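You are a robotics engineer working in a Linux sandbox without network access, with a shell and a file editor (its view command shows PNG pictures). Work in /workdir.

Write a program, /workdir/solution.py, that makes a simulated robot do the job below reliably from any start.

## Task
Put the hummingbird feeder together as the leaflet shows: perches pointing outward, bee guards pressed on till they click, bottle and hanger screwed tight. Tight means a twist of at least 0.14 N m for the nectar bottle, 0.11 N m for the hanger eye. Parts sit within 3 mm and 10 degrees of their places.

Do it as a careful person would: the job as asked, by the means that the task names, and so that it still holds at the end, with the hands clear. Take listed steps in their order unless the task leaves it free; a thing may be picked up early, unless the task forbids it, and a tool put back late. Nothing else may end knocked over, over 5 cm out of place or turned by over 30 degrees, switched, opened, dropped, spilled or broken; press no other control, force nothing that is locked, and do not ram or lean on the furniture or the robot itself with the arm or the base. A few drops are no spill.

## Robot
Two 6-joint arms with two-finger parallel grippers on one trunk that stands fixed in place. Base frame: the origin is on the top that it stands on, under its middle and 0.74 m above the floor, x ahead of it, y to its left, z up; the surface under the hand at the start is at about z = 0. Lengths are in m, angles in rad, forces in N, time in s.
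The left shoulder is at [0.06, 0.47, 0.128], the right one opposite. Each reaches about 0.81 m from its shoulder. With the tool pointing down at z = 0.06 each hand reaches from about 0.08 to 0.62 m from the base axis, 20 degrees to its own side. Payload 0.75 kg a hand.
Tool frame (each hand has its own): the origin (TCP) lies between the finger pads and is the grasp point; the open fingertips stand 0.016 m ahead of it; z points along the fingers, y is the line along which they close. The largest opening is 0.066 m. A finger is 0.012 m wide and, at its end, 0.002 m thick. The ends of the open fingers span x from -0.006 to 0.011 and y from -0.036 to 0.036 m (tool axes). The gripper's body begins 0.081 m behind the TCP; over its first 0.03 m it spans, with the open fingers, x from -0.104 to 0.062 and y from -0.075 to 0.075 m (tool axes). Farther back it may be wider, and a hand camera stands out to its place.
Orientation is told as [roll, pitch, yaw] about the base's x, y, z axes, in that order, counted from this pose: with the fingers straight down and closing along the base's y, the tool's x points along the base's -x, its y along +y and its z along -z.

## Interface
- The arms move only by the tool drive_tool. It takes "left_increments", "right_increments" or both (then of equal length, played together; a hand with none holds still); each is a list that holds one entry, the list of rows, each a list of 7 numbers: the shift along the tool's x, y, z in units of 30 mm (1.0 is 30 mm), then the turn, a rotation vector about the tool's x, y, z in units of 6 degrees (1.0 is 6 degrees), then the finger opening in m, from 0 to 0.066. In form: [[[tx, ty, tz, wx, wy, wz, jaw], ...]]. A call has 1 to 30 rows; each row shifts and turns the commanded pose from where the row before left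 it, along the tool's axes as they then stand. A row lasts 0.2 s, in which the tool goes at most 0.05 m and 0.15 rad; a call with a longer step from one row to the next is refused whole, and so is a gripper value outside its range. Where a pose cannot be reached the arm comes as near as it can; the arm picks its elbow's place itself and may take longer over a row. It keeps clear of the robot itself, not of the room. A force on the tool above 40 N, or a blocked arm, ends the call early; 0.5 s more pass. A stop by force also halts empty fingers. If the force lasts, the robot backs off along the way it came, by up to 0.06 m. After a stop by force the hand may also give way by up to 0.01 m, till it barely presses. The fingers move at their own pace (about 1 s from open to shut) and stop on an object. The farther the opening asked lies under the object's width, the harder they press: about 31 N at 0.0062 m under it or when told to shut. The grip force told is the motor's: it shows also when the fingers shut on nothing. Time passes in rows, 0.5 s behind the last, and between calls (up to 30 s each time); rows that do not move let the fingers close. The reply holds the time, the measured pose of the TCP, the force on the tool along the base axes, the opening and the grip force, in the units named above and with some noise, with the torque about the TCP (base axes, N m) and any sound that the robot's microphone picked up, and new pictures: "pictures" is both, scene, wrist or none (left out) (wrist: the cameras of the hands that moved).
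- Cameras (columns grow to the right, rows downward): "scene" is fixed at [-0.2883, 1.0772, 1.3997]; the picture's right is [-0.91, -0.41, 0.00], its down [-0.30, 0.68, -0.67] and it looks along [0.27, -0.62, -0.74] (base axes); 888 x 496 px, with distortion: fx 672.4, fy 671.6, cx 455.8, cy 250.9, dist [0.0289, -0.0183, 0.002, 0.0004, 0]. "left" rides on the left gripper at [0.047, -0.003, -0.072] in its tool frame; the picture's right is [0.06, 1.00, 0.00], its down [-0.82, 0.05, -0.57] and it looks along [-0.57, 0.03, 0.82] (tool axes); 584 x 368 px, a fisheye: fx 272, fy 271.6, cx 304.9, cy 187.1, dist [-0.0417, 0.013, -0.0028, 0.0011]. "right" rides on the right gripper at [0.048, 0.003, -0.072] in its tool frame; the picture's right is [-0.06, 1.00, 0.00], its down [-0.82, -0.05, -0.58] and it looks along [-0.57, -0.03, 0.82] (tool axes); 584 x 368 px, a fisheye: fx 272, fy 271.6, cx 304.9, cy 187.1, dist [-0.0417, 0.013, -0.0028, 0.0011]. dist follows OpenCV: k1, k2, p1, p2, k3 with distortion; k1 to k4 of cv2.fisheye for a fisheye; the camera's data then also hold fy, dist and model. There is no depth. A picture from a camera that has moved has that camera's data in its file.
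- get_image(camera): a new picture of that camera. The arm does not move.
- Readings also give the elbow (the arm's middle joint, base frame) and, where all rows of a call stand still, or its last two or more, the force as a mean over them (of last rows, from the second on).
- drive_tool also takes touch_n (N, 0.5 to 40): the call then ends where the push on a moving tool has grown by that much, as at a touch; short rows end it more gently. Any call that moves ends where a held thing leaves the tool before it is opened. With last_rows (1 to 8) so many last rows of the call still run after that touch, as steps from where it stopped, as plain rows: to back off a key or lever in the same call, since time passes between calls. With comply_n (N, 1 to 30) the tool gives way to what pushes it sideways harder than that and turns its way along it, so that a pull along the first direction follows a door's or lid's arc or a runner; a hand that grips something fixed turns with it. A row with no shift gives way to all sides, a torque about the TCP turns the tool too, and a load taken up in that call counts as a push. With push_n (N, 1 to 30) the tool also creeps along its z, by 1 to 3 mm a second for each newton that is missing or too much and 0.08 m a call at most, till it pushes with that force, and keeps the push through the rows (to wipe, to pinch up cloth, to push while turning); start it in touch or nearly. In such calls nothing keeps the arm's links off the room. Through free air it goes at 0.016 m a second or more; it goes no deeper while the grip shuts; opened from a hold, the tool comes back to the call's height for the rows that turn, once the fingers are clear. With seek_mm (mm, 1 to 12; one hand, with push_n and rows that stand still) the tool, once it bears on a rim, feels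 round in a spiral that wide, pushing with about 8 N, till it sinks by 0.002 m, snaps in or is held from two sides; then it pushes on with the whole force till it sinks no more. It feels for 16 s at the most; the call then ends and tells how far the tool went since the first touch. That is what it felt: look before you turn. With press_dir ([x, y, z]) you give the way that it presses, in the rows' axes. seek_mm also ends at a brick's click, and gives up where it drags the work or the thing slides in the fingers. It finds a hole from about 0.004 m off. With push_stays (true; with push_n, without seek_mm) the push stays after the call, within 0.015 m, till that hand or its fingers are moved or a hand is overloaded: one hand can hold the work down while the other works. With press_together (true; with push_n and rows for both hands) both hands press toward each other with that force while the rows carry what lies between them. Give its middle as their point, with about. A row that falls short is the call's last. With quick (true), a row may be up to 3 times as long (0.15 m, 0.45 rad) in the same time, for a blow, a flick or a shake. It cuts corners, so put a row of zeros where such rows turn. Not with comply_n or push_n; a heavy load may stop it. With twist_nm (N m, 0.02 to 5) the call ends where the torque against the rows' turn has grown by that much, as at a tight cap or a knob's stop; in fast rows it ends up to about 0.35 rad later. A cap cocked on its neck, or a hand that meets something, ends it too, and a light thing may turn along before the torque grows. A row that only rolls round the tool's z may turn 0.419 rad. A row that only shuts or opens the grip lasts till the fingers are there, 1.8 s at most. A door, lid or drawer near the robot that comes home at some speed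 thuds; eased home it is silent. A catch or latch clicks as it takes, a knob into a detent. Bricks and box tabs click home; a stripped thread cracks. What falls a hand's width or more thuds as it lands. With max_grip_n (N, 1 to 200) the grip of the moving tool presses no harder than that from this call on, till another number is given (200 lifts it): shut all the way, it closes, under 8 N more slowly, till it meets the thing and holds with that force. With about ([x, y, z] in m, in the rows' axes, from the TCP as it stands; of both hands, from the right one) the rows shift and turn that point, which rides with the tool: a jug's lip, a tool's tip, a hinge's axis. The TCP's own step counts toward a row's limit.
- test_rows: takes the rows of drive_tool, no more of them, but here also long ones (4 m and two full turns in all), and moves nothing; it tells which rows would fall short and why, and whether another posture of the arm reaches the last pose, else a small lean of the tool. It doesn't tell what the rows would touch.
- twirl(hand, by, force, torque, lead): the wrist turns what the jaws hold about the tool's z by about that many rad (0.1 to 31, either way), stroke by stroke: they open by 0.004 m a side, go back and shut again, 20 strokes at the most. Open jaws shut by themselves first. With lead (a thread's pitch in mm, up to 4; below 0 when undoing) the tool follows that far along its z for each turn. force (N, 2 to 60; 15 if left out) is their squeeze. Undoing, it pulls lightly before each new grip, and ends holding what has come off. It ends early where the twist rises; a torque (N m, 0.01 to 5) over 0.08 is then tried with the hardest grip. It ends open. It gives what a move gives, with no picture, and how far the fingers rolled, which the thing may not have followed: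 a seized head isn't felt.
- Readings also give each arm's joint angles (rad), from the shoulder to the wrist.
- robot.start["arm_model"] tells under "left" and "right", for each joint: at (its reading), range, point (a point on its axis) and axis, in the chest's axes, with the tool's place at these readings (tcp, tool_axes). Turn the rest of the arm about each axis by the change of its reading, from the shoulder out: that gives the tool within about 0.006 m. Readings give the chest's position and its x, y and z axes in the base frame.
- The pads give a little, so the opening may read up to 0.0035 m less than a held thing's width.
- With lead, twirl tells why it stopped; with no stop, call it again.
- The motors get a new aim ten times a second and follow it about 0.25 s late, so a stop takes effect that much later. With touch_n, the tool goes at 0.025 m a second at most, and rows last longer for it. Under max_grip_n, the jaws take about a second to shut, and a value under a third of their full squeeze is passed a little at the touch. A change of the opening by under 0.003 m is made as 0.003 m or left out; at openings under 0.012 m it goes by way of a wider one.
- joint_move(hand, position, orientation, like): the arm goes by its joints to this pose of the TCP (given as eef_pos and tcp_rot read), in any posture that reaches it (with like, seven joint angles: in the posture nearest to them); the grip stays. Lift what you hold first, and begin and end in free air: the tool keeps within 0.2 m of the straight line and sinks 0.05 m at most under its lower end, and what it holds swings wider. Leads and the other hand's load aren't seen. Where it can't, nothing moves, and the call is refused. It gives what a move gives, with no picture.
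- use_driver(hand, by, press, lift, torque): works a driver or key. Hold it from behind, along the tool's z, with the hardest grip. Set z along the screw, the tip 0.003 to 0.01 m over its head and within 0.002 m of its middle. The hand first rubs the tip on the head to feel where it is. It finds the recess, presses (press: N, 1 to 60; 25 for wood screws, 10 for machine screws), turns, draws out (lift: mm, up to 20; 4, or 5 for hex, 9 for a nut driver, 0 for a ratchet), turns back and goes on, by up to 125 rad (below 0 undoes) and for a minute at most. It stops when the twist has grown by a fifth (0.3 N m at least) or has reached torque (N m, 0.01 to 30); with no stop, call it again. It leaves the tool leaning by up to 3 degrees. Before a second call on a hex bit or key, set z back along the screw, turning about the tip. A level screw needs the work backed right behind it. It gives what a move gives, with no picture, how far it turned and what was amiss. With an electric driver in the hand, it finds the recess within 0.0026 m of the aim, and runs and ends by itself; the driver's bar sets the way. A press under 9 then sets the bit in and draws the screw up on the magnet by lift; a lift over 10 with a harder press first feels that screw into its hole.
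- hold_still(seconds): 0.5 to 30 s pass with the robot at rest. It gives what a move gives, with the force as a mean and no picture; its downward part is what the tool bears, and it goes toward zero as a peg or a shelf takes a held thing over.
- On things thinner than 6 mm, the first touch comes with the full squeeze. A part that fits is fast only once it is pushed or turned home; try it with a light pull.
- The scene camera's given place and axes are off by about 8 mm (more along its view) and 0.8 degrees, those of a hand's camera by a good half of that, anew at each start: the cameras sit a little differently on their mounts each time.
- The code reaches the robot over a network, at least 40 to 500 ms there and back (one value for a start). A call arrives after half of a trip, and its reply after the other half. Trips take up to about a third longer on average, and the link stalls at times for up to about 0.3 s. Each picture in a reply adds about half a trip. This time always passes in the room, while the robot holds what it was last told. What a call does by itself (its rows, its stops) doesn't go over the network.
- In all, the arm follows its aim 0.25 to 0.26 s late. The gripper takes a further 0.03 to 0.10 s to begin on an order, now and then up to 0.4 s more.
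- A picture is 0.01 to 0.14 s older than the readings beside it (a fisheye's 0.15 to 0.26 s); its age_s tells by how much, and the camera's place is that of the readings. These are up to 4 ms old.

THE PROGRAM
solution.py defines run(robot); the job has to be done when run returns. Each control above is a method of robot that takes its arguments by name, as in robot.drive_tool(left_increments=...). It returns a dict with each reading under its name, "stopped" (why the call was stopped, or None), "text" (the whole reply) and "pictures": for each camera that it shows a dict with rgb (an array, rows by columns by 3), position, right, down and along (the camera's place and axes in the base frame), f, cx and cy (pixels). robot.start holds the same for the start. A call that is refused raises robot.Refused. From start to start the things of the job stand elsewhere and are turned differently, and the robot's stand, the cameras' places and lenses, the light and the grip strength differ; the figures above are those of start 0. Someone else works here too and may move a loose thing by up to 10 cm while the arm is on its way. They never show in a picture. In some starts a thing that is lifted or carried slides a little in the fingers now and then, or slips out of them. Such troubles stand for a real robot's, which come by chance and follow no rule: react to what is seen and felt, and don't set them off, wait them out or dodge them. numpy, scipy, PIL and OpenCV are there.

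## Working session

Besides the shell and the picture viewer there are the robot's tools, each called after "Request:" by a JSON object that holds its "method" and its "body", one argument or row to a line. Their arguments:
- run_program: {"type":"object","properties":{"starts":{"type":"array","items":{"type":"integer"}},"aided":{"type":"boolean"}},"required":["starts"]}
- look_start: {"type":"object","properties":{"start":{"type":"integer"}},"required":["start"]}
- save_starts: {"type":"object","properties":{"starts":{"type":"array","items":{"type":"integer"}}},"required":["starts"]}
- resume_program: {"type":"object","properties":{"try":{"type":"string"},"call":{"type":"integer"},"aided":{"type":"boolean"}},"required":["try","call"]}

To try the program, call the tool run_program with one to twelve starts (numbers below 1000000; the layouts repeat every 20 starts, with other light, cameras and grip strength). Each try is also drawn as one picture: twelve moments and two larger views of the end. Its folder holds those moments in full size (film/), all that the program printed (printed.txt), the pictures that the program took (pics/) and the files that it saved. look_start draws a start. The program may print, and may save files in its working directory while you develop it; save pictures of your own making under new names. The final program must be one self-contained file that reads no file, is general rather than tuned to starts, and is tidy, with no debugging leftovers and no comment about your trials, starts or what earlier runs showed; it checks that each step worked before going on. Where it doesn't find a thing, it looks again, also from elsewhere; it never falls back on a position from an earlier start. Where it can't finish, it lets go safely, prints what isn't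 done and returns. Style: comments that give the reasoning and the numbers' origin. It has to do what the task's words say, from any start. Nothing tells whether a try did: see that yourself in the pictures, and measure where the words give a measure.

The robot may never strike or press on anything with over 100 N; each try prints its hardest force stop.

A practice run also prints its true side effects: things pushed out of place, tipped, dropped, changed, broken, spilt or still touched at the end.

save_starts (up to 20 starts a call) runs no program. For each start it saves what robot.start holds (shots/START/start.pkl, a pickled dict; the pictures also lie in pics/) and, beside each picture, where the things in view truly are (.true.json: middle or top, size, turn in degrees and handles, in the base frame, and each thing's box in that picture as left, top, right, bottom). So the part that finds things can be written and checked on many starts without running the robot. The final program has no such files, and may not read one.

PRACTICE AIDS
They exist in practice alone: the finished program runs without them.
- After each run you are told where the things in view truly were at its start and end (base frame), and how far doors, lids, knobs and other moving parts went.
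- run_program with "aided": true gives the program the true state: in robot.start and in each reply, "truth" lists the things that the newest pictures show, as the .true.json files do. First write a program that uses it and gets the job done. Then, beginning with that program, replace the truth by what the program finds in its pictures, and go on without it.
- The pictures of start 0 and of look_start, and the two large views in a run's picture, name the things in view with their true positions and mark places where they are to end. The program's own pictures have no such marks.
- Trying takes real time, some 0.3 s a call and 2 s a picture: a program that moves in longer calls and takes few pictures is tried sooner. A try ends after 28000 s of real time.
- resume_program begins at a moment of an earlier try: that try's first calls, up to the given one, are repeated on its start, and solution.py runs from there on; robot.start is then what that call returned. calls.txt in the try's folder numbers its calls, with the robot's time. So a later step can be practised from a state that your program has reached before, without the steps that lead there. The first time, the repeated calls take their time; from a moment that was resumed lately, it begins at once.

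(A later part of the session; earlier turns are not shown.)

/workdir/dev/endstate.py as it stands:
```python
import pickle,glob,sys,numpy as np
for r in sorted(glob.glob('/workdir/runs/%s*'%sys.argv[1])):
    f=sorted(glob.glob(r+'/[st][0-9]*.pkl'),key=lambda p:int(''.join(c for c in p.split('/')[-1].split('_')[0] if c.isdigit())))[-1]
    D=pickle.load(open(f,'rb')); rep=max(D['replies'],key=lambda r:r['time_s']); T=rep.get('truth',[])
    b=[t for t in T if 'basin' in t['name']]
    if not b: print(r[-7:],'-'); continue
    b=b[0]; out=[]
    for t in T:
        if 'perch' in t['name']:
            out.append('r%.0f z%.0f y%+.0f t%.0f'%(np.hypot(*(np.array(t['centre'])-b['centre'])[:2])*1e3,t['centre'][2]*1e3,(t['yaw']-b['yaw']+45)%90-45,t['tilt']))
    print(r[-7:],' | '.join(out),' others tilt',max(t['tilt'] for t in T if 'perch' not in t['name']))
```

```bash
cd /workdir && cp solution.py dev/sol_034.py && python3 dev/endstate.py 034 2>&1 | tail -40; cat dev/story.py; for s in 51 60 61 66 68 72 77; do echo == $s; grep -n "TROUBLE\|JUMP" runs/034_start$s/log.txt | cut -c1-200; done
```

```text
start51 r92 z11 y+0 t7 | r92 z11 y+0 t7 | r91 z11 y+0 t7 | r92 z11 y+0 t7  others tilt 0
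start54 r91 z11 y+0 t7 | r92 z11 y+0 t7 | r92 z11 y+0 t7 | r92 z11 y+0 t7  others tilt 0
start60 r92 z11 y-3 t4 | r92 z11 y-1 t5 | r91 z11 y-1 t6 | r92 z11 y+0 t6  others tilt 0
start61 r93 z11 y+0 t7 | r92 z11 y+0 t7 | r92 z11 y+0 t7 | r92 z11 y+0 t7  others tilt 0
start63 r92 z11 y+0 t7 | r92 z11 y+0 t7 | r92 z11 y+0 t7 | r92 z11 y+0 t7  others tilt 0
start64 r93 z11 y+0 t7 | r92 z11 y+0 t7 | r92 z11 y+0 t7 | r93 z11 y+0 t7  others tilt 0
start65 r92 z11 y+0 t7 | r92 z11 y+0 t7 | r92 z11 y+0 t7 | r92 z11 y+0 t7  others tilt 0
start66 r92 z11 y+0 t7 | r92 z11 y+0 t7 | r92 z11 y+0 t7 | r92 z11 y+0 t7  others tilt 0
start68 r92 z11 y+0 t7 | r92 z11 y+0 t7 | r92 z11 y+0 t7 | r93 z11 y+0 t7  others tilt 0
start69 r92 z11 y+0 t7 | r92 z11 y+0 t7 | r92 z11 y+0 t7 | r92 z11 y+0 t7  others tilt 0
start72 r92 z11 y+0 t7 | r92 z11 y+0 t7 | r92 z11 y+0 t7 | r92 z11 y+0 t7  others tilt 0
start77 r91 z11 y+0 t7 | r91 z11 y+0 t7 | r92 z11 y+0 t7 | r92 z11 y+0 t7  others tilt 0
import re,sys,glob
for d in sorted(glob.glob('/workdir/runs/%s*'%sys.argv[1])):
    out=[]
    for l in open(d+'/log.txt'):
        w=l.split()
        if l.startswith('STEP'): out.append(w[1].replace('add_','').replace('tighten_','T').replace('press_','P').replace('set_up_','')[:2])
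        elif l.startswith('TROUBLE'): out.append('[!%s]'%l[8:].strip()[-60:])
        elif 'BLOCKED' in l: out.append('x')
        elif 'SLID' in l: out.append('~')
        elif l.startswith('gone'): out.append('(gone %s)'%w[1])
        elif 'heard' in l and 'snap' not in l: out.append('{%s}'%l.split('heard:')[1].strip()[:20])
        elif l.startswith('  reached') and float(w[1])>0: out.append(w[1])
        elif l.startswith('SAVED'): t=w[-1]
    print(d.split('start')[-1],' '.join(out),t)
== 51
230:TROUBLE the perch is not on its seat 871.9
368:   JUMP call 599 1359.0 feeder flower [0.171, 0.018, 0.033] 127.0 0 -> [0.172, 0.023, 0.033] 125.0 0
369:   JUMP call 599 1359.0 feeder perch [0.139, -0.079, 0.011] -135.0 7 -> [0.137, -0.073, 0.011] -136.0 7
370:   JUMP call 599 1359.0 feeder perch [0.139, 0.051, 0.011] 135.0 7 -> [0.14, 0.056, 0.011] 134.0 7
== 60
262:TROUBLE the nectar bottle cannot be made out 1032.9
321:   JUMP call 537 1213.8 feeder flower [0.228, -0.041, 0.033] -95.0 0 -> [0.22, -0.048, 0.033] -108.0 0
322:   JUMP call 537 1213.8 feeder perch [0.129, -0.07, 0.011] -137.0 7 -> [0.117, -0.056, 0.011] -149.0 7
323:   JUMP call 537 1213.8 feeder flower [0.165, 0.027, 0.033] -98.0 0 -> [0.173, 0.031, 0.033] -110.0 0
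324:   JUMP call 537 1213.8 feeder perch [0.264, 0.056, 0.011] 44.0 6 -> [0.276, 0.038, 0.011] 32.0 6
325:   JUMP call 537 1213.8 feeder flower [0.23, 0.024, 0.033] 109.0 0 -> [0.236, 0.015, 0.033] 96.0 0
326:   JUMP call 537 1213.8 feeder perch [0.134, 0.06, 0.011] 133.0 7 -> [0.15, 0.07, 0.011] 120.0 7
327:   JUMP call 537 1213.8 feeder flower [0.163, -0.038, 0.033] -144.0 0 -> [0.157, -0.032, 0.033] -157.0 0
328:   JUMP call 537 1213.8 feeder perch [0.26, -0.074, 0.011] -44.0 4 -> [0.244, -0.088, 0.011] -56.0 4
329:   JUMP call 537 1213.8 bee guard [0.228, -0.041, 0.041] -68.0 0 -> [0.22, -0.049, 0.041] -80.0 0
330:   JUMP call 537 1213.8 bee guard [0.163, -0.039, 0.041] 13.0 0 -> [0.157, -0.032, 0.041] 0.0 0
331:   JUMP call 537 1213.8 bee guard [0.165, 0.026, 0.041] -32.0 0 -> [0.173, 0.031, 0.041] -44.0 0
332:   JUMP call 537 1213.8 bee guard [0.23, 0.024, 0.041] -80.0 0 -> [0.236, 0.014, 0.041] -93.0 0
334:   JUMP call 539 1216.2 feeder perch [0.117, -0.056, 0.011] -149.0 7 -> [0.114, -0.051, 0.011] -153.0 7
335:   JUMP call 539 1216.2 feeder perch [0.276, 0.038, 0.011] 32.0 6 -> [0.278, 0.033, 0.011] 28.0 6
336:   JUMP call 539 1216.2 feeder perch [0.15, 0.07, 0.011] 120.0 7 -> [0.155, 0.073, 0.011] 117.0 7
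337:   JUMP call 539 1216.2 feeder perch [0.244, -0.088, 0.011] -56.0 4 -> [0.239, -0.091, 0.011] -60.0 4
339:   JUMP call 540 1217.4 feeder perch [0.114, -0.051, 0.011] -153.0 7 -> [0.112, -0.045, 0.011] -157.0 7
340:   JUMP call 540 1217.4 feeder perch [0.278, 0.033, 0.011] 28.0 6 -> [0.281, 0.027, 0.011] 24.0 6
341:   JUMP call 540 1217.4 feeder perch [0.155, 0.073, 0.011] 117.0 7 -> [0.161, 0.075, 0.011] 113.0 7
342:   JUMP call 540 1217.4 feeder perch [0.239, -0.091, 0.011] -60.0 4 -> [0.233, -0.094, 0.011] -65.0 5
485:   JUMP call 805 1749.4 feeder perch [0.106, -0.037, 0.011] -162.0 7 -> [0.104, -0.032, 0.011] -168.0 4
486:   JUMP call 805 1749.4 feeder perch [0.222, -0.095, 0.011] -72.0 7 -> [0.216, -0.097, 0.011] -75.0 6
== 61
251:TROUBLE no way to take the perch 1037.8
323:   JUMP call 530 1304.2 feeder flower [0.245, 0.012, 0.033] 180.0 0 -> [0.252, 0.003, 0.033] 164.0 0
324:   JUMP call 530 1304.2 feeder perch [0.149, -0.086, 0.011] -137.0 4 -> [0.132, -0.066, 0.011] -151.0 7
325:   JUMP call 530 1304.2 feeder flower [0.18, 0.012, 0.033] 6.0 0 -> [0.189, 0.02, 0.033] -10.0 0
326:   JUMP call 530 1304.2 feeder perch [0.278, 0.045, 0.011] 46.0 6 -> [0.292, 0.026, 0.011] 30.0 6
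327:   JUMP call 530 1304.2 feeder flower [0.246, -0.052, 0.033] 6.0 0 -> [0.235, -0.059, 0.033] -10.0 0
328:   JUMP call 530 1304.2 feeder perch [0.148, 0.044, 0.011] 134.0 6 -> [0.167, 0.06, 0.011] 120.0 7
329:   JUMP call 530 1304.2 feeder flower [0.181, -0.053, 0.033] -63.0 0 -> [0.172, -0.043, 0.033] -79.0 0
330:   JUMP call 530 1304.2 feeder perch [0.28, -0.085, 0.011] -43.0 6 -> [0.258, -0.1, 0.011] -59.0 6
331:   JUMP call 530 1304.2 bee guard [0.247, -0.053, 0.041] -130.0 0 -> [0.235, -0.06, 0.041] -146.0 0
332:   JUMP call 530 1304.2 bee guard [0.182, -0.053, 0.041] -110.0 0 -> [0.172, -0.043, 0.041] -126.0 0
333:   JUMP call 530 1304.2 bee guard [0.181, 0.012, 0.041] -46.0 0 -> [0.19, 0.02, 0.041] -62.0 0
334:   JUMP call 530 1304.2 bee guard [0.246, 0.012, 0.041] -101.0 0 -> [0.252, 0.003, 0.041] -117.0 0
336:   JUMP call 532 1307.0 feeder perch [0.132, -0.065, 0.011] -151.0 7 -> [0.129, -0.06, 0.011] -154.0 7
337:   JUMP call 532 1307.0 feeder perch [0.292, 0.025, 0.011] 30.0 6 -> [0.294, 0.02, 0.011] 26.0 7
338:   JUMP call 532 1307.0 feeder perch [0.167, 0.06, 0.011] 119.0 7 -> [0.172, 0.063, 0.011] 116.0 7
339:   JUMP call 532 1307.0 feeder perch [0.258, -0.1, 0.011] -60.0 6 -> [0.252, -0.103, 0.011] -64.0 6
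341:   JUMP call 533 1308.5 feeder perch [0.129, -0.06, 0.011] -154.0 7 -> [0.126, -0.055, 0.011] -158.0 7
342:   JUMP call 533 1308.5 feeder perch [0.294, 0.02, 0.011] 26.0 7 -> [0.297, 0.015, 0.011] 22.0 7
343:   JUMP call 533 1308.5 feeder perch [0.172, 0.063, 0.011] 116.0 7 -> [0.177, 0.065, 0.011] 112.0 7
344:   JUMP call 533 1308.5 feeder perch [0.252, -0.103, 0.011] -64.0 6 -> [0.246, -0.105, 0.011] -68.0 6
457:   JUMP call 735 1766.8 feeder basin [0.202, -0.028, 0.023] -71.0 0 -> [0.207, -0.027, 0.023] -71.0 0
458:   JUMP call 735 1766.8 feeder flower [0.186, 0.016, 0.033] -21.0 0 -> [0.191, 0.016, 0.033] -21.0 0
459:   JUMP call 735 1766.8 feeder perch [0.289, 0.002, 0.011] 19.0 7 -> [0.294, 0.003, 0.011] 19.0 7
460:   JUMP call 735 1766.8 feeder flower [0.216, -0.071, 0.033] -21.0 0 -> [0.221, -0.071, 0.033] -20.0 0
461:   JUMP call 735 1766.8 feeder perch [0.231, -0.115, 0.011] -71.0 7 -> [0.236, -0.114, 0.011] -71.0 7
462:   JUMP call 735 1766.8 bee guard [0.216, -0.071, 0.041] -157.0 0 -> [0.221, -0.071, 0.041] -157.0 0
463:   JUMP call 735 1766.8 bee guard [0.158, -0.042, 0.041] -137.0 0 -> [0.163, -0.042, 0.041] -137.0 0
464:   JUMP call 735 1766.8 bee guard [0.187, 0.016, 0.041] -73.0 0 -> [0.192, 0.016, 0.041] -73.0 0
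465:   JUMP call 735 1766.8 bee guard [0.245, -0.013, 0.041] -128.0 0 -> [0.25, -0.012, 0.041] -128.0 0
466:   JUMP call 735 1766.8 nectar bottle [0.202, -0.028, 0.114] -23.0 0 -> [0.207, -0.027, 0.114] -23.0 0
467:   JUMP call 735 1766.8 hanger eye [0.202, -0.028, 0.209] -86.0 0 -> [0.207, -0.027, 0.209] -86.0 0
== 66
39:TROUBLE the basin cannot be made out 299.6
408:   JUMP call 678 1547.4 feeder basin [0.198, -0.014, 0.023] -46.0 0 -> [0.203, -0.013, 0.023] -46.0 0
409:   JUMP call 678 1547.4 nectar bottle [0.198, -0.014, 0.114] 166.0 0 -> [0.203, -0.013, 0.114] 166.0 0
410:   JUMP call 678 1547.4 hanger eye [0.198, -0.014, 0.21] -88.0 0 -> [0.203, -0.013, 0.21] -88.0 0
458:   JUMP call 773 1734.9 feeder perch [0.258, -0.092, 0.011] -49.0 7 -> [0.255, -0.096, 0.011] -51.0 7
== 68
43:TROUBLE the flower is no longer there 384.9
335:   JUMP call 519 1129.3 feeder flower [0.163, 0.015, 0.033] 164.0 0 -> [0.173, 0.022, 0.033] 148.0 0
336:   JUMP call 519 1129.3 feeder perch [0.131, 0.047, 0.011] 137.0 5 -> [0.151, 0.062, 0.011] 121.0 5
337:   JUMP call 519 1129.3 feeder flower [0.229, 0.015, 0.033] 155.0 0 -> [0.236, 0.005, 0.033] 139.0 0
338:   JUMP call 519 1129.3 feeder perch [0.261, -0.083, 0.011] -48.0 4 -> [0.241, -0.098, 0.011] -62.0 5
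339:   JUMP call 519 1129.3 feeder flower [0.164, -0.05, 0.033] -28.0 0 -> [0.157, -0.04, 0.033] -44.0 0
340:   JUMP call 519 1129.3 feeder perch [0.261, 0.048, 0.011] 45.0 7 -> [0.276, 0.028, 0.011] 29.0 7
341:   JUMP call 519 1129.3 feeder flower [0.229, -0.05, 0.033] 25.0 0 -> [0.219, -0.058, 0.033] 10.0 0
342:   JUMP call 519 1129.3 feeder perch [0.132, -0.083, 0.011] -135.0 7 -> [0.116, -0.063, 0.011] -150.0 7
343:   JUMP call 519 1129.3 bee guard [0.229, 0.015, 0.041] 129.0 0 -> [0.236, 0.005, 0.041] 113.0 0
344:   JUMP call 519 1129.3 bee guard [0.164, -0.05, 0.041] -160.0 0 -> [0.156, -0.04, 0.041] -176.0 0
345:   JUMP call 519 1129.3 bee guard [0.229, -0.05, 0.041] 112.0 0 -> [0.219, -0.058, 0.041] 96.0 0
346:   JUMP call 519 1129.3 bee guard [0.164, 0.015, 0.041] 151.0 0 -> [0.174, 0.022, 0.041] 135.0 0
348:   JUMP call 521 1131.6 feeder perch [0.151, 0.062, 0.011] 121.0 5 -> [0.156, 0.065, 0.011] 117.0 6
349:   JUMP call 521 1131.6 feeder perch [0.241, -0.098, 0.011] -62.0 5 -> [0.236, -0.101, 0.011] -65.0 6
350:   JUMP call 521 1131.6 feeder perch [0.276, 0.028, 0.011] 29.0 7 -> [0.279, 0.022, 0.011] 26.0 7
351:   JUMP call 521 1131.6 feeder perch [0.116, -0.063, 0.011] -151.0 7 -> [0.113, -0.058, 0.011] -154.0 7
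353:   JUMP call 522 1132.8 feeder perch [0.156, 0.065, 0.011] 117.0 6 -> [0.161, 0.067, 0.011] 113.0 6
354:   JUMP call 522 1132.8 feeder perch [0.236, -0.101, 0.011] -65.0 6 -> [0.231, -0.104, 0.011] -68.0 7
355:   JUMP call 522 1132.8 feeder perch [0.279, 0.022, 0.011] 26.0 7 -> [0.281, 0.016, 0.011] 22.0 7
356:   JUMP call 522 1132.8 feeder perch [0.113, -0.058, 0.011] -154.0 7 -> [0.111, -0.053, 0.011] -158.0 7
492:   JUMP call 773 1640.2 feeder perch [0.218, -0.111, 0.011] -73.0 7 -> [0.213, -0.112, 0.011] -76.0 7
493:   JUMP call 773 1640.2 feeder perch [0.103, -0.05, 0.011] -163.0 7 -> [0.101, -0.045, 0.011] -166.0 7
494:   JUMP call 774 1641.7 feeder basin [0.191, -0.023, 0.023] -76.0 0 -> [0.19, -0.018, 0.023] -77.0 0
495:   JUMP call 774 1641.7 feeder flower [0.179, 0.022, 0.033] 133.0 0 -> [0.178, 0.027, 0.033] 132.0 0
496:   JUMP call 774 1641.7 feeder flower [0.145, -0.034, 0.033] -59.0 0 -> [0.144, -0.029, 0.033] -60.0 0
497:   JUMP call 774 1641.7 feeder perch [0.101, -0.045, 0.011] -166.0 7 -> [0.1, -0.04, 0.011] -167.0 7
498:   JUMP call 774 1641.7 ant moat [0.19, -0.022, 0.174] 39.0 0 -> [0.189, -0.017, 0.174] 39.0 0
499:   JUMP call 774 1641.7 bee guard [0.235, -0.012, 0.041] 98.0 0 -> [0.234, -0.007, 0.041] 97.0 0
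500:   JUMP call 774 1641.7 bee guard [0.146, -0.034, 0.041] 168.0 0 -> [0.145, -0.029, 0.041] 168.0 0
501:   JUMP call 774 1641.7 bee guard [0.179, 0.022, 0.041] 119.0 0 -> [0.179, 0.027, 0.041] 119.0 0
502:   JUMP call 774 1641.7 nectar bottle [0.191, -0.023, 0.114] -27.0 0 -> [0.19, -0.018, 0.114] -27.0 0
503:   JUMP call 774 1641.7 hanger eye [0.191, -0.023, 0.208] -167.0 0 -> [0.19, -0.018, 0.208] -167.0 0
== 72
222:TROUBLE no way to take the perch 1037.5
266:TROUBLE no way to take the perch 1187.8
357:   JUMP call 613 1573.2 feeder perch [0.269, -0.083, 0.011] -39.0 2 -> [0.264, -0.087, 0.011] -44.0 3
358:   JUMP call 613 1573.2 feeder perch [0.137, 0.046, 0.011] 135.0 7 -> [0.141, 0.05, 0.011] 132.0 7
359:   JUMP call 613 1573.2 feeder perch [0.138, -0.085, 0.011] -136.0 6 -> [0.133, -0.08, 0.011] -139.0 6
395:TROUBLE the ant moat is not where it was 1732.6
486:   JUMP call 847 2130.2 feeder perch [0.254, -0.094, 0.011] -49.0 7 -> [0.259, -0.094, 0.011] -49.0 7
487:   JUMP call 847 2130.2 feeder perch [0.263, 0.036, 0.011] 41.0 7 -> [0.268, 0.036, 0.011] 41.0 7
488:   JUMP call 847 2130.2 ant moat [0.193, -0.025, 0.174] 2.0 0 -> [0.198, -0.025, 0.174] 2.0 0
517:   JUMP call 909 2266.8 feeder flower [0.158, -0.055, 0.033] 171.0 0 -> [0.154, -0.045, 0.033] 161.0 0
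518:   JUMP call 909 2266.8 feeder perch [0.253, -0.095, 0.011] -50.0 7 -> [0.241, -0.101, 0.011] -60.0 7
519:   JUMP call 909 2266.8 feeder flower [0.223, -0.06, 0.033] -161.0 0 -> [0.217, -0.061, 0.033] -171.0 0
520:   JUMP call 909 2266.8 feeder perch [0.135, 0.046, 0.011] 130.0 7 -> [0.148, 0.058, 0.011] 120.0 7
521:   JUMP call 909 2266.8 feeder flower [0.164, 0.011, 0.033] 1.0 0 -> [0.171, 0.018, 0.033] -9.0 0
522:   JUMP call 909 2266.8 feeder perch [0.264, 0.035, 0.011] 40.0 7 -> [0.274, 0.025, 0.011] 30.0 7
523:   JUMP call 909 2266.8 feeder flower [0.229, 0.005, 0.033] 110.0 0 -> [0.234, 0.002, 0.033] 101.0 0
524:   JUMP call 909 2266.8 feeder perch [0.124, -0.084, 0.011] -140.0 7 -> [0.115, -0.068, 0.011] -150.0 7
525:   JUMP call 909 2266.8 bee guard [0.229, 0.005, 0.041] -72.0 0 -> [0.234, 0.001, 0.041] -82.0 0
526:   JUMP call 909 2266.8 bee guard [0.159, -0.054, 0.041] 130.0 0 -> [0.155, -0.045, 0.041] 121.0 0
527:   JUMP call 909 2266.8 bee guard [0.224, -0.06, 0.041] -139.0 0 -> [0.217, -0.061, 0.041] -149.0 0
528:   JUMP call 909 2266.8 bee guard [0.164, 0.011, 0.041] -63.0 0 -> [0.171, 0.018, 0.041] -73.0 0
532:   JUMP call 914 2273.8 feeder perch [0.274, 0.025, 0.011] 30.0 7 -> [0.275, 0.02, 0.011] 28.0 7
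== 77
32:TROUBLE the left arm stopped: stopped in row 8 (left hand): the held thing left the tool; the commanded pose is now the measured one 279.4
45:TROUBLE the left arm stopped: stopped in row 8 (left hand): the held thing left the tool; the commanded pose is now the measured one 315.1
338:   JUMP call 550 1361.5 feeder flower [0.236, -0.05, 0.033] -152.0 0 -> [0.225, -0.055, 0.033] -165.0 0
339:   JUMP call 550 1361.5 feeder perch [0.137, -0.08, 0.011] -137.0 6 -> [0.122, -0.063, 0.011] -149.0 7
340:   JUMP call 550 1361.5 feeder flower [0.172, 0.017, 0.033] -116.0 0 -> [0.178, 0.024, 0.033] -129.0 0
341:   JUMP call 550 1361.5 feeder perch [0.14, 0.05, 0.011] 134.0 7 -> [0.153, 0.063, 0.011] 121.0 7
342:   JUMP call 550 1361.5 feeder flower [0.237, 0.015, 0.033] -89.0 0 -> [0.24, 0.008, 0.033] -102.0 0
343:   JUMP call 550 1361.5 feeder perch [0.27, 0.047, 0.011] 44.0 7 -> [0.28, 0.032, 0.011] 31.0 7
344:   JUMP call 550 1361.5 feeder flower [0.171, -0.049, 0.033] 74.0 0 -> [0.162, -0.04, 0.033] 61.0 0
345:   JUMP call 550 1361.5 feeder perch [0.268, -0.082, 0.011] -42.0 3 -> [0.25, -0.093, 0.011] -54.0 2
346:   JUMP call 550 1361.5 bee guard [0.237, 0.015, 0.041] 73.0 0 -> [0.24, 0.008, 0.041] 60.0 0
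347:   JUMP call 550 1361.5 bee guard [0.172, 0.017, 0.041] -14.0 0 -> [0.177, 0.024, 0.041] -27.0 0
348:   JUMP call 550 1361.5 bee guard [0.235, -0.05, 0.041] 140.0 0 -> [0.225, -0.055, 0.041] 127.0 0
349:   JUMP call 550 1361.5 bee guard [0.17, -0.048, 0.041] 11.0 0 -> [0.162, -0.039, 0.041] -1.0 0
351:   JUMP call 552 1364.4 feeder perch [0.122, -0.063, 0.011] -149.0 7 -> [0.119, -0.058, 0.011] -153.0 7
352:   JUMP call 552 1364.4 feeder perch [0.153, 0.063, 0.011] 121.0 7 -> [0.159, 0.067, 0.011] 117.0 7
353:   JUMP call 552 1364.4 feeder perch [0.28, 0.032, 0.011] 31.0 7 -> [0.283, 0.027, 0.011] 27.0 7
354:   JUMP call 552 1364.4 feeder perch [0.25, -0.093, 0.011] -54.0 3 -> [0.244, -0.097, 0.011] -58.0 3
356:   JUMP call 553 1365.8 feeder perch [0.119, -0.058, 0.011] -153.0 7 -> [0.116, -0.051, 0.011] -157.0 7
357:   JUMP call 553 1365.8 feeder perch [0.159, 0.067, 0.011] 117.0 7 -> [0.165, 0.069, 0.011] 113.0 7
358:   JUMP call 553 1365.8 feeder perch [0.283, 0.027, 0.011] 27.0 7 -> [0.286, 0.021, 0.011] 23.0 7
359:   JUMP call 553 1365.8 feeder perch [0.244, -0.097, 0.011] -58.0 3 -> [0.238, -0.099, 0.011] -63.0 3
457:   JUMP call 729 1777.9 feeder perch [0.11, -0.053, 0.011] -158.0 7 -> [0.115, -0.051, 0.011] -158.0 7
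458:   JUMP call 729 1777.9 feeder perch [0.161, 0.067, 0.011] 112.0 7 -> [0.166, 0.069, 0.011] 112.0 7
459:   JUMP call 729 1777.9 ant moat [0.196, -0.018, 0.174] 1.0 0 -> [0.201, -0.016, 0.174] 0.0 0
460:   JUMP call 729 1777.9 bee guard [0.238, -0.001, 0.041] 51.0 0 -> [0.243, 0.001, 0.041] 51.0 0
461:   JUMP call 729 1777.9 bee guard [0.178, 0.025, 0.041] -35.0 0 -> [0.183, 0.026, 0.041] -36.0 0
509:   JUMP call 830 1999.7 feeder perch [0.225, -0.107, 0.011] -71.0 7 -> [0.221, -0.11, 0.011] -73.0 7
```

```bash
cd /workdir && python3 dev/story.py 034; sed -n 215,250p runs/034_start51/log.txt | cut -c1-220; echo; sed -n 250,275p runs/034_start60/log.txt | cut -c1-220
```

```text
51 st ba fl fl fl fl gu gu gu gu pe pe [!the perch is not on its seat 871.9] pe pe bo Tb 0.34 mo ey Te 0.33 in 1793.2
54 st ba fl fl fl fl gu ~ gu gu ~ gu pe pe ~ pe pe bo Tb 0.54 mo ey Te 0.25 in 1898.2
60 st ba fl fl fl fl gu gu gu gu pe pe pe pe bo [!the nectar bottle cannot be made out 1032.9] bo Tb 0.52 mo ey Te 0.37 in 1797.0
61 st ba fl fl fl fl gu gu gu Pg gu pe pe pe pe [!no way to take the perch 1037.8] pe bo Tb 0.50 mo ey Te 0.28 in 1929.2
63 st ba fl fl fl fl gu gu gu gu pe pe pe pe bo Tb 0.52 mo ey Te 0.28 in 1754.3
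64 st ba fl fl fl fl gu Pg gu gu gu pe pe pe x x pe bo Tb 0.54 mo ey Te 0.39 in 1797.6
65 st ba fl fl fl ~ fl gu gu gu gu ~ pe pe pe pe bo Tb 0.50 mo ey Te 0.38 in 1859.8
66 st ba [!the basin cannot be made out 299.6] ba fl fl fl fl gu gu gu gu pe pe pe pe bo x Tb 0.34 mo ey Te 0.33 in 1779.6
68 st ba fl (gone flower) [!the flower is no longer there 384.9] fl fl fl fl gu gu gu gu pe pe pe pe bo Tb 0.57 mo ey Te 0.32 in 1688.9
69 st ba ba fl fl fl fl gu gu gu gu pe pe pe pe bo Tb 0.40 mo ey Te 0.35 in 2062.0
72 st ba fl fl fl fl gu gu gu gu pe pe [!no way to take the perch 1037.5] pe pe pe [!no way to take the perch 1187.8] pe bo ~ Tb 0.40 mo ey [!the ant moat is not where it was 1732.6] ey Te 0.32 in 2324.3
77 st ba [!t the tool; the commanded pose is now the measured one 279.4] ba [!t the tool; the commanded pose is now the measured one 315.1] ba fl fl fl x fl ~ gu Pg gu gu gu pe pe pe ~ pe bo Tb 0.45 mo ey Te 0.43 in 2055.0
  at grip share 0.96 off [-0.601 -0.034  0.794] lag [-0.383 -0.603  1.39 ] z -1.9 74
  grip 0.013 30.7
  held bare stays 0.41 -> 0.96 share 0.96 0.56 n 160   d [1.1 0.3 0.9] [-0.1  0.   0.4] TRUE d [ 8. -6.  3.] tilt 1/0 75
  held stays 0.96 TRUE d [ 7. -0.  2.] tilt 1/0
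  see basin share 0.87 0.71 n 26 tries 1 z -0.2 tilt [-2.  5.] d [-0.2 -0.7  0.3] 76
  line up [ 1.857  0.282 27.514]
  held stays 0.92 TRUE d [ 5. -1.  2.] tilt 1/0
  see basin share 0.91 0.70 n 48 tries 1 z -0.5 tilt [0. 5.] d [ 0.9  0.4 -0.3] 77
  line up [ 0.593  0.368 16.936]
  down [-0.637 -0.32   6.683] [0.9, -1.2, 3.4]
  down [-0.339 -1.924  0.308] [0.3, 0.4, 5.8]
  see basin share 0.80 0.70 n 70 tries 1 z -0.2 tilt [-6.  2.] d [-1.4 -0.9  0.3] 78
  seated perch share 0.54 0.43 n 68 [-0.466  1.843 -5.871] [ 1.3 17.1  3.2] 79
  seated perch share 0.44 0.43 n 63 [ 0.541  1.752 -4.508] [ 4.  12.3  3.4] 80
  seated perch share 0.46 0.37 n 68 [ 2.098  1.953 -5.525] [3.7 2.8 4.1] 81
TROUBLE the perch is not on its seat 871.9
SAVED t379 871.9
review left True [203.867  -9.465  -0.019] 82
  seated perch share 0.84 0.68 n 31 [-0.23  -0.856 -0.554] [-0.1 -0.1  0. ] 83
  seated perch share 0.68 0.61 n 48 [-0.616 -0.189  0.5  ] [ 1.3 -2.  -1.9] 84
  seated perch share 0.73 0.62 n 52 [-1.676  0.217  0.296] [ 0.9 -8.5 -2.2] 85
STEP add_perch 876.2
hover perch left cost 0.4 q [0.94 0.14 1.97 0.   1.03 0.16] True 86
  at grip share 0.95 off [-0.407 -0.519  0.899] lag [0.231 0.569 0.56 ] z -1.8 87
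  grip 0.0128 29.2
  held bare stays 0.89 -> 0.98 share 0.98 0.68 n 180   d [-0.1  0.2 -0.2] [-0.2 -0.4 -0.1] TRUE d [ 8. -2.  1.] tilt 0/1 88
  held stays 0.83 TRUE d [ 6. -1.  1.] tilt 1/0
  see basin share 1.00 0.66 n 39 tries 1 z -0.4 tilt [-5. -1.] d [-0.   1.1 -0.4] 89
  line up [ 0.847  0.752 30.646]
  held stays 0.83 TRUE d [ 5. -1.  1.] tilt 1/0
  see basin share 0.97 0.74 n 35 tries 1 z -0.5 tilt [-5. -1.] d [-0.3  0.1 -0.2] 90
  line up [ 0.017 -0.278 18.514]
  down [-0.003 -0.906  5.635] [0.1, 1.0, 2.0]
  down [ 0.031 -1.074  0.552] [1.9, -6.1, 8.4]
  see basin share 1.00 0.85 n 91 tries 1 z -0.5 tilt [-6. -1.] d [-0.1 -0.5  0. ] 91
  seated perch share 0.76 0.85 n 116 [-0.962 -0.305 -0.08 ] [ 0.2 -0.3 -0.1] 92

  down [-0.072 -0.094  8.034] [0.4, -1.9, 2.7]
  down [-0.104 -0.343  0.567] [-1.9, -0.8, 3.8]
  see basin share 0.96 0.93 n 130 tries 1 z -0.9 tilt [-0.  2.] d [ 0.1 -0.4  0.3] 94
  seated perch share 0.94 0.85 n 100 [ 0.625 -0.096 -0.707] [-0.6  0.4 -0.5] 95
SAVED s438_add_perch 1002.8
STEP add_bottle 1002.8
  see basin share 0.94 0.80 n 162 tries 1 z 0.2 tilt [-3.  9.] d [-1.  -0.5  1.1] 96
hover nectar bottle right cost 5.5 q [0.35 0.79 0.97 0.26 1.92 0.47] False 97
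hover nectar bottle right cost 5.4 q [0.35 0.79 0.97 0.26 1.92 0.47] False 98
hover nectar bottle right cost 5.4 q [0.35 0.79 0.97 0.26 1.92 0.47] False 99
hover nectar bottle right cost 5.4 q [0.35 0.79 0.97 0.26 1.92 0.47] False 100
hover nectar bottle right cost 5.4 q [0.35 0.79 0.97 0.26 1.92 0.47] True 101
TROUBLE the nectar bottle cannot be made out 1032.9
SAVED t452 1032.9
review right True [207.361  -7.514   0.43 ] 102
  seated perch share 0.94 0.76 n 63 [-0.844  1.043 -0.431] [-0.   1.5  0.4] 103
  seated perch share 0.76 0.74 n 48 [-0.706 -0.132 -0.726] [-0.   0.8  1.9] 104
  seated perch share 0.92 0.91 n 49 [-0.587  0.297 -0.345] [-1.5  0.2  0. ] 105
  seated perch share 0.94 0.86 n 63 [-0.434  0.672 -0.406] [0.1 0.1 0.6] 106
  seated nectar bottle share 0.19 0.27 n 45 [-0.276 -0.306  0.615] [-4.3 -4.4 -2.5] 107
review left True [207.943  -7.287  -0.028] 108
  seated perch share 0.89 0.79 n 51 [-0.513  0.708  0.037] [-0.3  0.8 -0.4] 109
  seated perch share 0.81 0.94 n 69 [-0.861  0.632 -0.027] [-1.2  0.9 -0.2] 110
  seated perch share 0.83 0.84 n 67 [-0.6   -0.242  0.051] [0.3 0.6 0.6] 111
  seated nectar bottle share 0.09 0.16 n 21 [-0.378  1.268 -0.645] [2.4 0.2 2.4] 112
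  seated nectar bottle share 0.00 0.00 n 0 [-0.  0. -0.] [-0. -0. -0.] 113
```

```bash
cd /workdir && cat src/80_handling.py
```

```text
# ---------------------------------------------------------------------------
# Taking things and putting them somewhere.
# ---------------------------------------------------------------------------

HOVER = 45 * MM         # above a grip, for a close look before the hand goes down
SQUEEZE = 10 * MM       # the jaws are told this much under a width: their full force
LET_GO = 7 * MM         # and this much over it to let go
# How far a held part may be from where it was last seen (tool axes): the
# pads fix it across the jaws, but it can slide and swing between them.
IN_HAND = np.r_[2 * MM, 0.7 * MM, 2 * MM, 0.02, 0.03, 0.04]

Move = collections.namedtuple("Move", "arm grip width opening within goal cost")


class Handler(Scout):
    def effort(self, arm, tools, lift, aside=0.0, level=0.17):
        """Joint angles and cost of tool poses: inf where they or the poses that
        much above and aside are out of reach, or the jaws do not close level."""
        q = inverse(arm.hand, tools)
        lean = np.arccos(np.clip(-tools[..., 2, 2], -1, 1))
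        fine = (np.abs(tools[..., 2, 1]) < level) & (lean < 65 * DEG)
        fine &= np.isfinite(strain(inverse(arm.hand, shift(z=lift) @ tools @ shift(-aside))))
        # The hand's big camera had better keep away from the mast.
        cramped = np.maximum(0.14 - norm(tools[..., :2, :3] @ BODY[19, :3] + tools[..., :2, 3]), 0) / 0.04
        return q, np.where(fine, strain(q) + (lean / (35 * DEG)) ** 2 + cramped ** 2, np.inf)

    def effort_to_take(self, arm, poses, grips):
        tools = poses @ grips.tool
        q, cost = self.effort(arm, tools, HOVER)
        # A camera that looks out nearly level sees too little of what lies there.
        gaze = tools[..., 2, :3] @ self.calibration.mount(arm.hand)[:3, 2]
        return q, cost + grips.cost + 35 * np.maximum(gaze + 0.5, 0)

    def opening_for(self, arm, thing, tool, width, spare):
        """The widest fitting opening with which the hand can come down on a thing."""
        floor = thing.middle[2] - apply(thing.levelled, thing.kind.middle)[2]
        descent = inverse(arm.hand, np.array([shift(z=lift) @ tool for lift in np.linspace(HOVER, 0, 4)]))
        for more in (26, 18, 12):
            opening = min(width + more * MM, WIDEST)
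            balls = np.concatenate([arm_balls(arm.hand, q, finger_balls(opening)) for q in descent])
            if self.world.clearance(arm, balls, floor=floor, spare=spare * (more > 12), alone=True) > 0:
                above = [self.raised(arm, q, 0.12)[-1] for q in (arm.goal, descent[-1])]
                return opening if arm.permits(np.r_[np.linspace(*above, 5), descent]) else None
        return None

    def plan(self, thing, goals, extra=0.0, grips=None, lift=0.03, aside=0.0):
        """The easiest Move that brings a thing to one of the goal poses, which
        cost that much extra; None if there is none."""
        grips, options = grips or thing.kind.grips, []
        for arm in self.arms:
            q, cost = self.effort_to_take(arm, thing.pose, grips)
            cost += 0.1 * norm(q - arm.goal) + self.whim(len(q))
            usable = np.nonzero(np.isfinite(cost))[0]
            ends, total = self.effort(arm, goals[:, None] @ grips.tool[usable], lift, aside)
            total = 1.5 * total + cost[usable] + 0.05 * norm(ends - q[usable]) + np.reshape(extra, (-1, 1))
            options += [(total[m, n], arm, usable[n], m, ends[m, n]) for m, n in zip(*np.nonzero(np.isfinite(total)))]
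        options.sort(key=lambda option: option[0])
        openings, blocked = {}, set()
        for cost, arm, n, m, end in options:
            if (arm, n) not in openings:
                openings[arm, n] = self.opening_for(arm, thing, thing.pose @ grips.tool[n], grips.width[n], 3 * MM)
            # Many grips of a round part end in the same posture.
            if openings[arm, n] and len(blocked) < 3000 and (arm, *np.round(end, 3)) not in blocked:
                balls = arm_balls(arm.hand, end, finger_balls(grips.width[n] + LET_GO))
                if self.world.clearance(arm, balls, ignore=[thing], spare=3 * MM, alone=True) > 0:
                    return Move(arm, grips.tool[n], grips.width[n], openings[arm, n], grips.within, m, cost)
                blocked.add((arm, *np.round(end, 3)))
        return None

    def prospect(self, poses, goals, grips, lift=0.03):
        """For each pose of a part, the cost of bringing it on to the best of the
        goals, going by the arms' reach, the robot, the table and the feeder."""
        site, costs = self.site[:2, 3], []
        fixed = np.r_[ROBOT, [(*site, KEEP_CLEAR, 0, COLLAR_TOP), (*site, 0.03, 0, 0.23), (*site, 9, -1, 0)]]
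        balls = np.r_[BODY[[0, 6, 7, 13, 14, 18, 19, 21, 23]] + [0, 0, 0, 5 * MM], finger_balls(0.04)[[0, 1, 12, 13, 32, 33, 44, 45]]]
        for arm in self.arms:
            picks = poses[:, None] @ grips.tool
            cost = (self.effort_to_take(arm, poses[:, None], grips)[1]
                    + 1.5 * self.effort(arm, goals[:, None] @ grips.tool, lift)[1].min(0))
            fine = np.isfinite(cost)
            points = balls[:, :3] @ picks[fine, :3, :3].transpose(0, 2, 1) + picks[fine, None, :3, 3]
            cost[fine] += np.where((gaps(fixed, points) > balls[:, 3]).all(1), 0, np.inf)
            costs.append(cost.min(1))
        return np.min(costs, 0)

    def take(self, thing, plan):
        """Pick a thing up as plan() says. It is asked anew after each look,
        as the thing may lie otherwise than was thought."""
        view = None
        for _ in range(5):
            move = plan()
            if move is None:
                raise Trouble(f"no way to take the {thing.kind.name}")
            arm, hover = move.arm, shift(z=HOVER) @ thing.pose @ move.grip
            off = untwist(inv(arm.target) @ hover)
            if view and thing.view is view and view.hand == arm.hand and norm(off[:3]) < 0.02 and norm(off[3:]) < 0.3:
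                break
            self.park(self.other(arm))
            arm.jaw = max(move.opening, min(move.width + 0.03, WIDEST))
            view = self.travel(arm, hover, look=True)
            self.world.update(view)
            log("hover", thing.kind.name, arm.hand, "cost %.1f" % move.cost, "q", arm.goal.round(2), thing.view is view, snap("hover", view))  #D
            if thing not in self.world.things:
                raise Trouble(f"the {thing.kind.name} is no longer there")
        else:
            self.world.forget(thing)
            raise Trouble(f"the {thing.kind.name} cannot be made out")
        arm.jaw = move.opening
        arm.follow(arm.line(shift(z=20 * MM) @ thing.pose @ move.grip))
        arm.settle(shift(z=12 * MM) @ thing.pose @ move.grip, within=1.5 * MM)
        # Each picture starts from the same guess, lest errors add up.
        guess, spread = thing.pose, thing.kind.spread * [0.4, 0.4, 0.5, 1, 1, 0.3]
        for _ in range(3):
            arm.settle(thing.pose @ move.grip, within=0.7 * move.within[0], tries=3)
            view = arm.follow([], look=True)
            others = self.world.before(view, thing.middle, thing.kind.radius, thing)
            fit = view.fit(thing.kind.close, guess, spread, others)
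            if fit.share > thing.kind.share:
                thing.local = fit.place
            off = apply(inv(view.tool) @ thing.pose @ move.grip, FINGERTIP) - FINGERTIP
            log("  at grip", "share %.2f" % fit.share, "off", off * 1e3, "lag", (arm.pose[:3, 3] - arm.target[:3, 3]) * 1e3, "z %.1f" % ((thing.middle[2] - apply(thing.levelled, thing.kind.middle)[2]) * 1e3), snap("grip", view, [fit]))  #D
            if fit.share > thing.kind.share and (np.abs(off) < move.within).all():
                break
        else:
            if fit.share < 0.35 or norm(off) > 4 * MM:
                arm.move([0, 0, HOVER])
                raise Trouble(f"the {thing.kind.name} is not between the fingers")
        arm.set_jaw(move.width - SQUEEZE)
        log("  grip", arm.opening, arm.reply[arm.hand + "_grip_force"])  #D
        if not arm.gripping or abs(arm.opening + 1.5 * MM - move.width) > 4 * MM:
            arm.set_jaw(move.opening)
            arm.move([0, 0, HOVER])
            raise Trouble(f"the grip on the {thing.kind.name} failed")
        # The jaws have pushed the part to their middle.
        across = apply(inv(arm.pose) @ thing.pose @ move.grip, FINGERTIP)[1]
        thing.parent, thing.local, arm.held = arm, shift(y=-across) @ inv(arm.pose) @ thing.pose, thing
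        self.check_held(arm, arm.move([0, 0, 18 * MM], 6 * MM, look=True), bare=True)
        return move

    def check_held(self, arm, view, bare=False):
        """Measure how the part sits between the fingers. With the bare table
        behind it, a picture tells that well; elsewhere it counts only where it
        shows plainly that the part has slid."""
        thing, shape = arm.held, arm.held.kind.close
        if not arm.gripping:
            raise Trouble(f"the {thing.kind.name} has slipped out of the fingers")

        def fit_from(x=0, z=0, swing=0):
            guess = frame(p=FINGERTIP + (x * MM, 0, z * MM)) @ turn("y", swing) @ frame(p=-FINGERTIP) @ thing.local
            return view.fit(shape, view.tool @ guess, IN_HAND, axes=view.tool @ frame(p=FINGERTIP), reaches=(5, 3, 2, 2))

        stays = view.traced(shape, view.tool @ thing.local)
        dump("held", view, kind=thing.kind.name, local=thing.local, bare=bare, truth=arm.reply.get("truth"))  #D
        if stays > 0.75 and not bare:
            log("  held stays %.2f" % stays, truth_of(arm, thing, thing.pose))  #D
            return
        fit = fit_from()
        first = fit  #D
        if fit.share < 0.8:
            slid = max((fit_from(x, z, swing) for swing in ((0, -0.1, 0.1, -0.25, 0.25) if bare else (0,))
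                        for x, z in ((0, 0), (-3, 0), (3, 0), (0, 3), (0, -3), (0, 6))), key=lambda f: f.count)
            if slid.count > 1.15 * fit.count + 5:
                fit = slid
        taken = fit.share > 0.5 and (bare or view.traced(shape, fit.place) > stays + 0.25)
        change = untwist(inv(view.tool) @ fit.place @ inv(thing.local)) if fit.count else np.zeros(6)  #D
        log("  held", "bare" if bare else "", "stays %.2f -> %.2f share %.2f %.2f n %d" % (stays, view.traced(shape, fit.place), fit.share, fit.inner, fit.count), "" if fit is first else "from %.2f %d" % (first.share, first.count), "SLID" * bool(taken and not bare), "d", ((apply(inv(view.tool) @ fit.place, shape.middle) - apply(thing.local, shape.middle)) * 1e3).round(1), np.degrees(change[3:]).round(1), truth_of(arm, thing, fit.place), snap("held", view, [fit]))  #D
        if taken:
            thing.local = inv(view.tool) @ fit.place

    def let_go(self, arm, parent=None, rise=HOVER):
        """Open the jaws, rise, and look at what was left."""
        thing = arm.held
        thing.attach(parent, thing.pose)
        arm.held, thing.range = None, np.inf
        arm.set_jaw(arm.opening + 1.5 * MM + LET_GO)
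        arm.move([0, 0, 15 * MM], 5 * MM)
        arm.jaw = min(arm.jaw + 0.02, WIDEST)
        return arm.follow(self.raised(arm, arm.goal, arm.target[2, 3] + rise - 0.035), look=True)

    def put_down(self, arm, goal):
        thing = arm.held
        view = self.travel(arm, shift(z=18 * MM) @ goal @ inv(thing.local), look=True)
        self.check_held(arm, view, bare=True)
        tool = goal @ inv(thing.local)
        arm.settle(shift(z=9 * MM) @ tool, within=1.5 * MM)
        # A little too deep: the soft joints give way, and nothing is dropped.
        arm.follow(arm.line(shift(z=-2 * MM) @ tool, 3 * MM))
        log("  put", (arm.pose[:3, 3] - tool[:3, 3]) * 1e3)  #D
        view = self.let_go(arm)
        self.world.update(view)
        log("  left at", thing.view is view, (thing.pose[:3, 3] - goal[:3, 3]) * 1e3, snap("left", view))  #D

    def resting_poses(self, thing):
        """Poses in which a thing could lie with room for the fingers round it:
        many near it, and fewer far off."""
        kind, points = thing.kind, CELLS[::2, ::2].reshape(-1, 3)
        room = kind.radius + 0.022
        free = ((gaps(ROBOT, points) > room + 0.04) & (norm(points - self.site[:3, 3]) > KEEP_CLEAR + kind.radius + 0.01)
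                & (points[:, 0] < 0.56 - kind.radius) & (points[:, 0] > 0.07) & (np.abs(points[:, 1]) < 0.5))
        for other in self.world.things:
            if other is not thing:
                free &= norm(points[:, :2] - other.middle[:2]) > room + other.kind.radius
        points, spots = points[free], []
        away = norm(points[:, :2] - thing.middle[:2])
        for k in np.argsort(away):
            if len(spots) < 16 and all(norm(points[k] - spot) > 0.03 + 0.2 * away[k] for spot in spots):
                spots.append(points[k])
        if not spots:
            raise Trouble(f"there is no room for the {kind.name}")
        return np.array([on_table(*spot[:2], yaw * DEG) @ frame(p=-apply(rest, kind.middle) * [1, 1, 0]) @ rest
                         for spot in spots for rest in kind.rests for yaw in ROUND[::2]])

    def shift_to(self, thing, goals, extra=0.0):
        move = self.take(thing, lambda: self.plan(thing, goals, extra))
        self.put_down(move.arm, goals[move.goal])

    def nearest_rest(self, arm, thing):
        """A pose on a free spot in which the hand can leave what it holds; if
        the fingers are in the way, a little above the table."""
        goals = self.resting_poses(thing) if thing.kind is not BASIN else np.array([thing.levelled])
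        q, cost = self.effort(arm, goals @ inv(thing.local), 0.03, level=0.5)
        cost += 0.3 * norm(q - arm.goal) + 3 * norm(goals[:, :3, 3] - thing.middle)
        for rise in (0, 4 * MM, 10 * MM, 20 * MM):
            for k in np.argsort(cost)[:np.isfinite(cost).sum()]:
                balls = arm_balls(arm.hand, q[k], finger_balls(arm.opening + LET_GO)) + [0, 0, rise, 0]
                if self.world.clearance(arm, balls, floor=-2 * MM, alone=True) > 0:
                    return shift(z=rise) @ goals[k]
        raise Trouble(f"there is nowhere to put the {thing.kind.name}")
```

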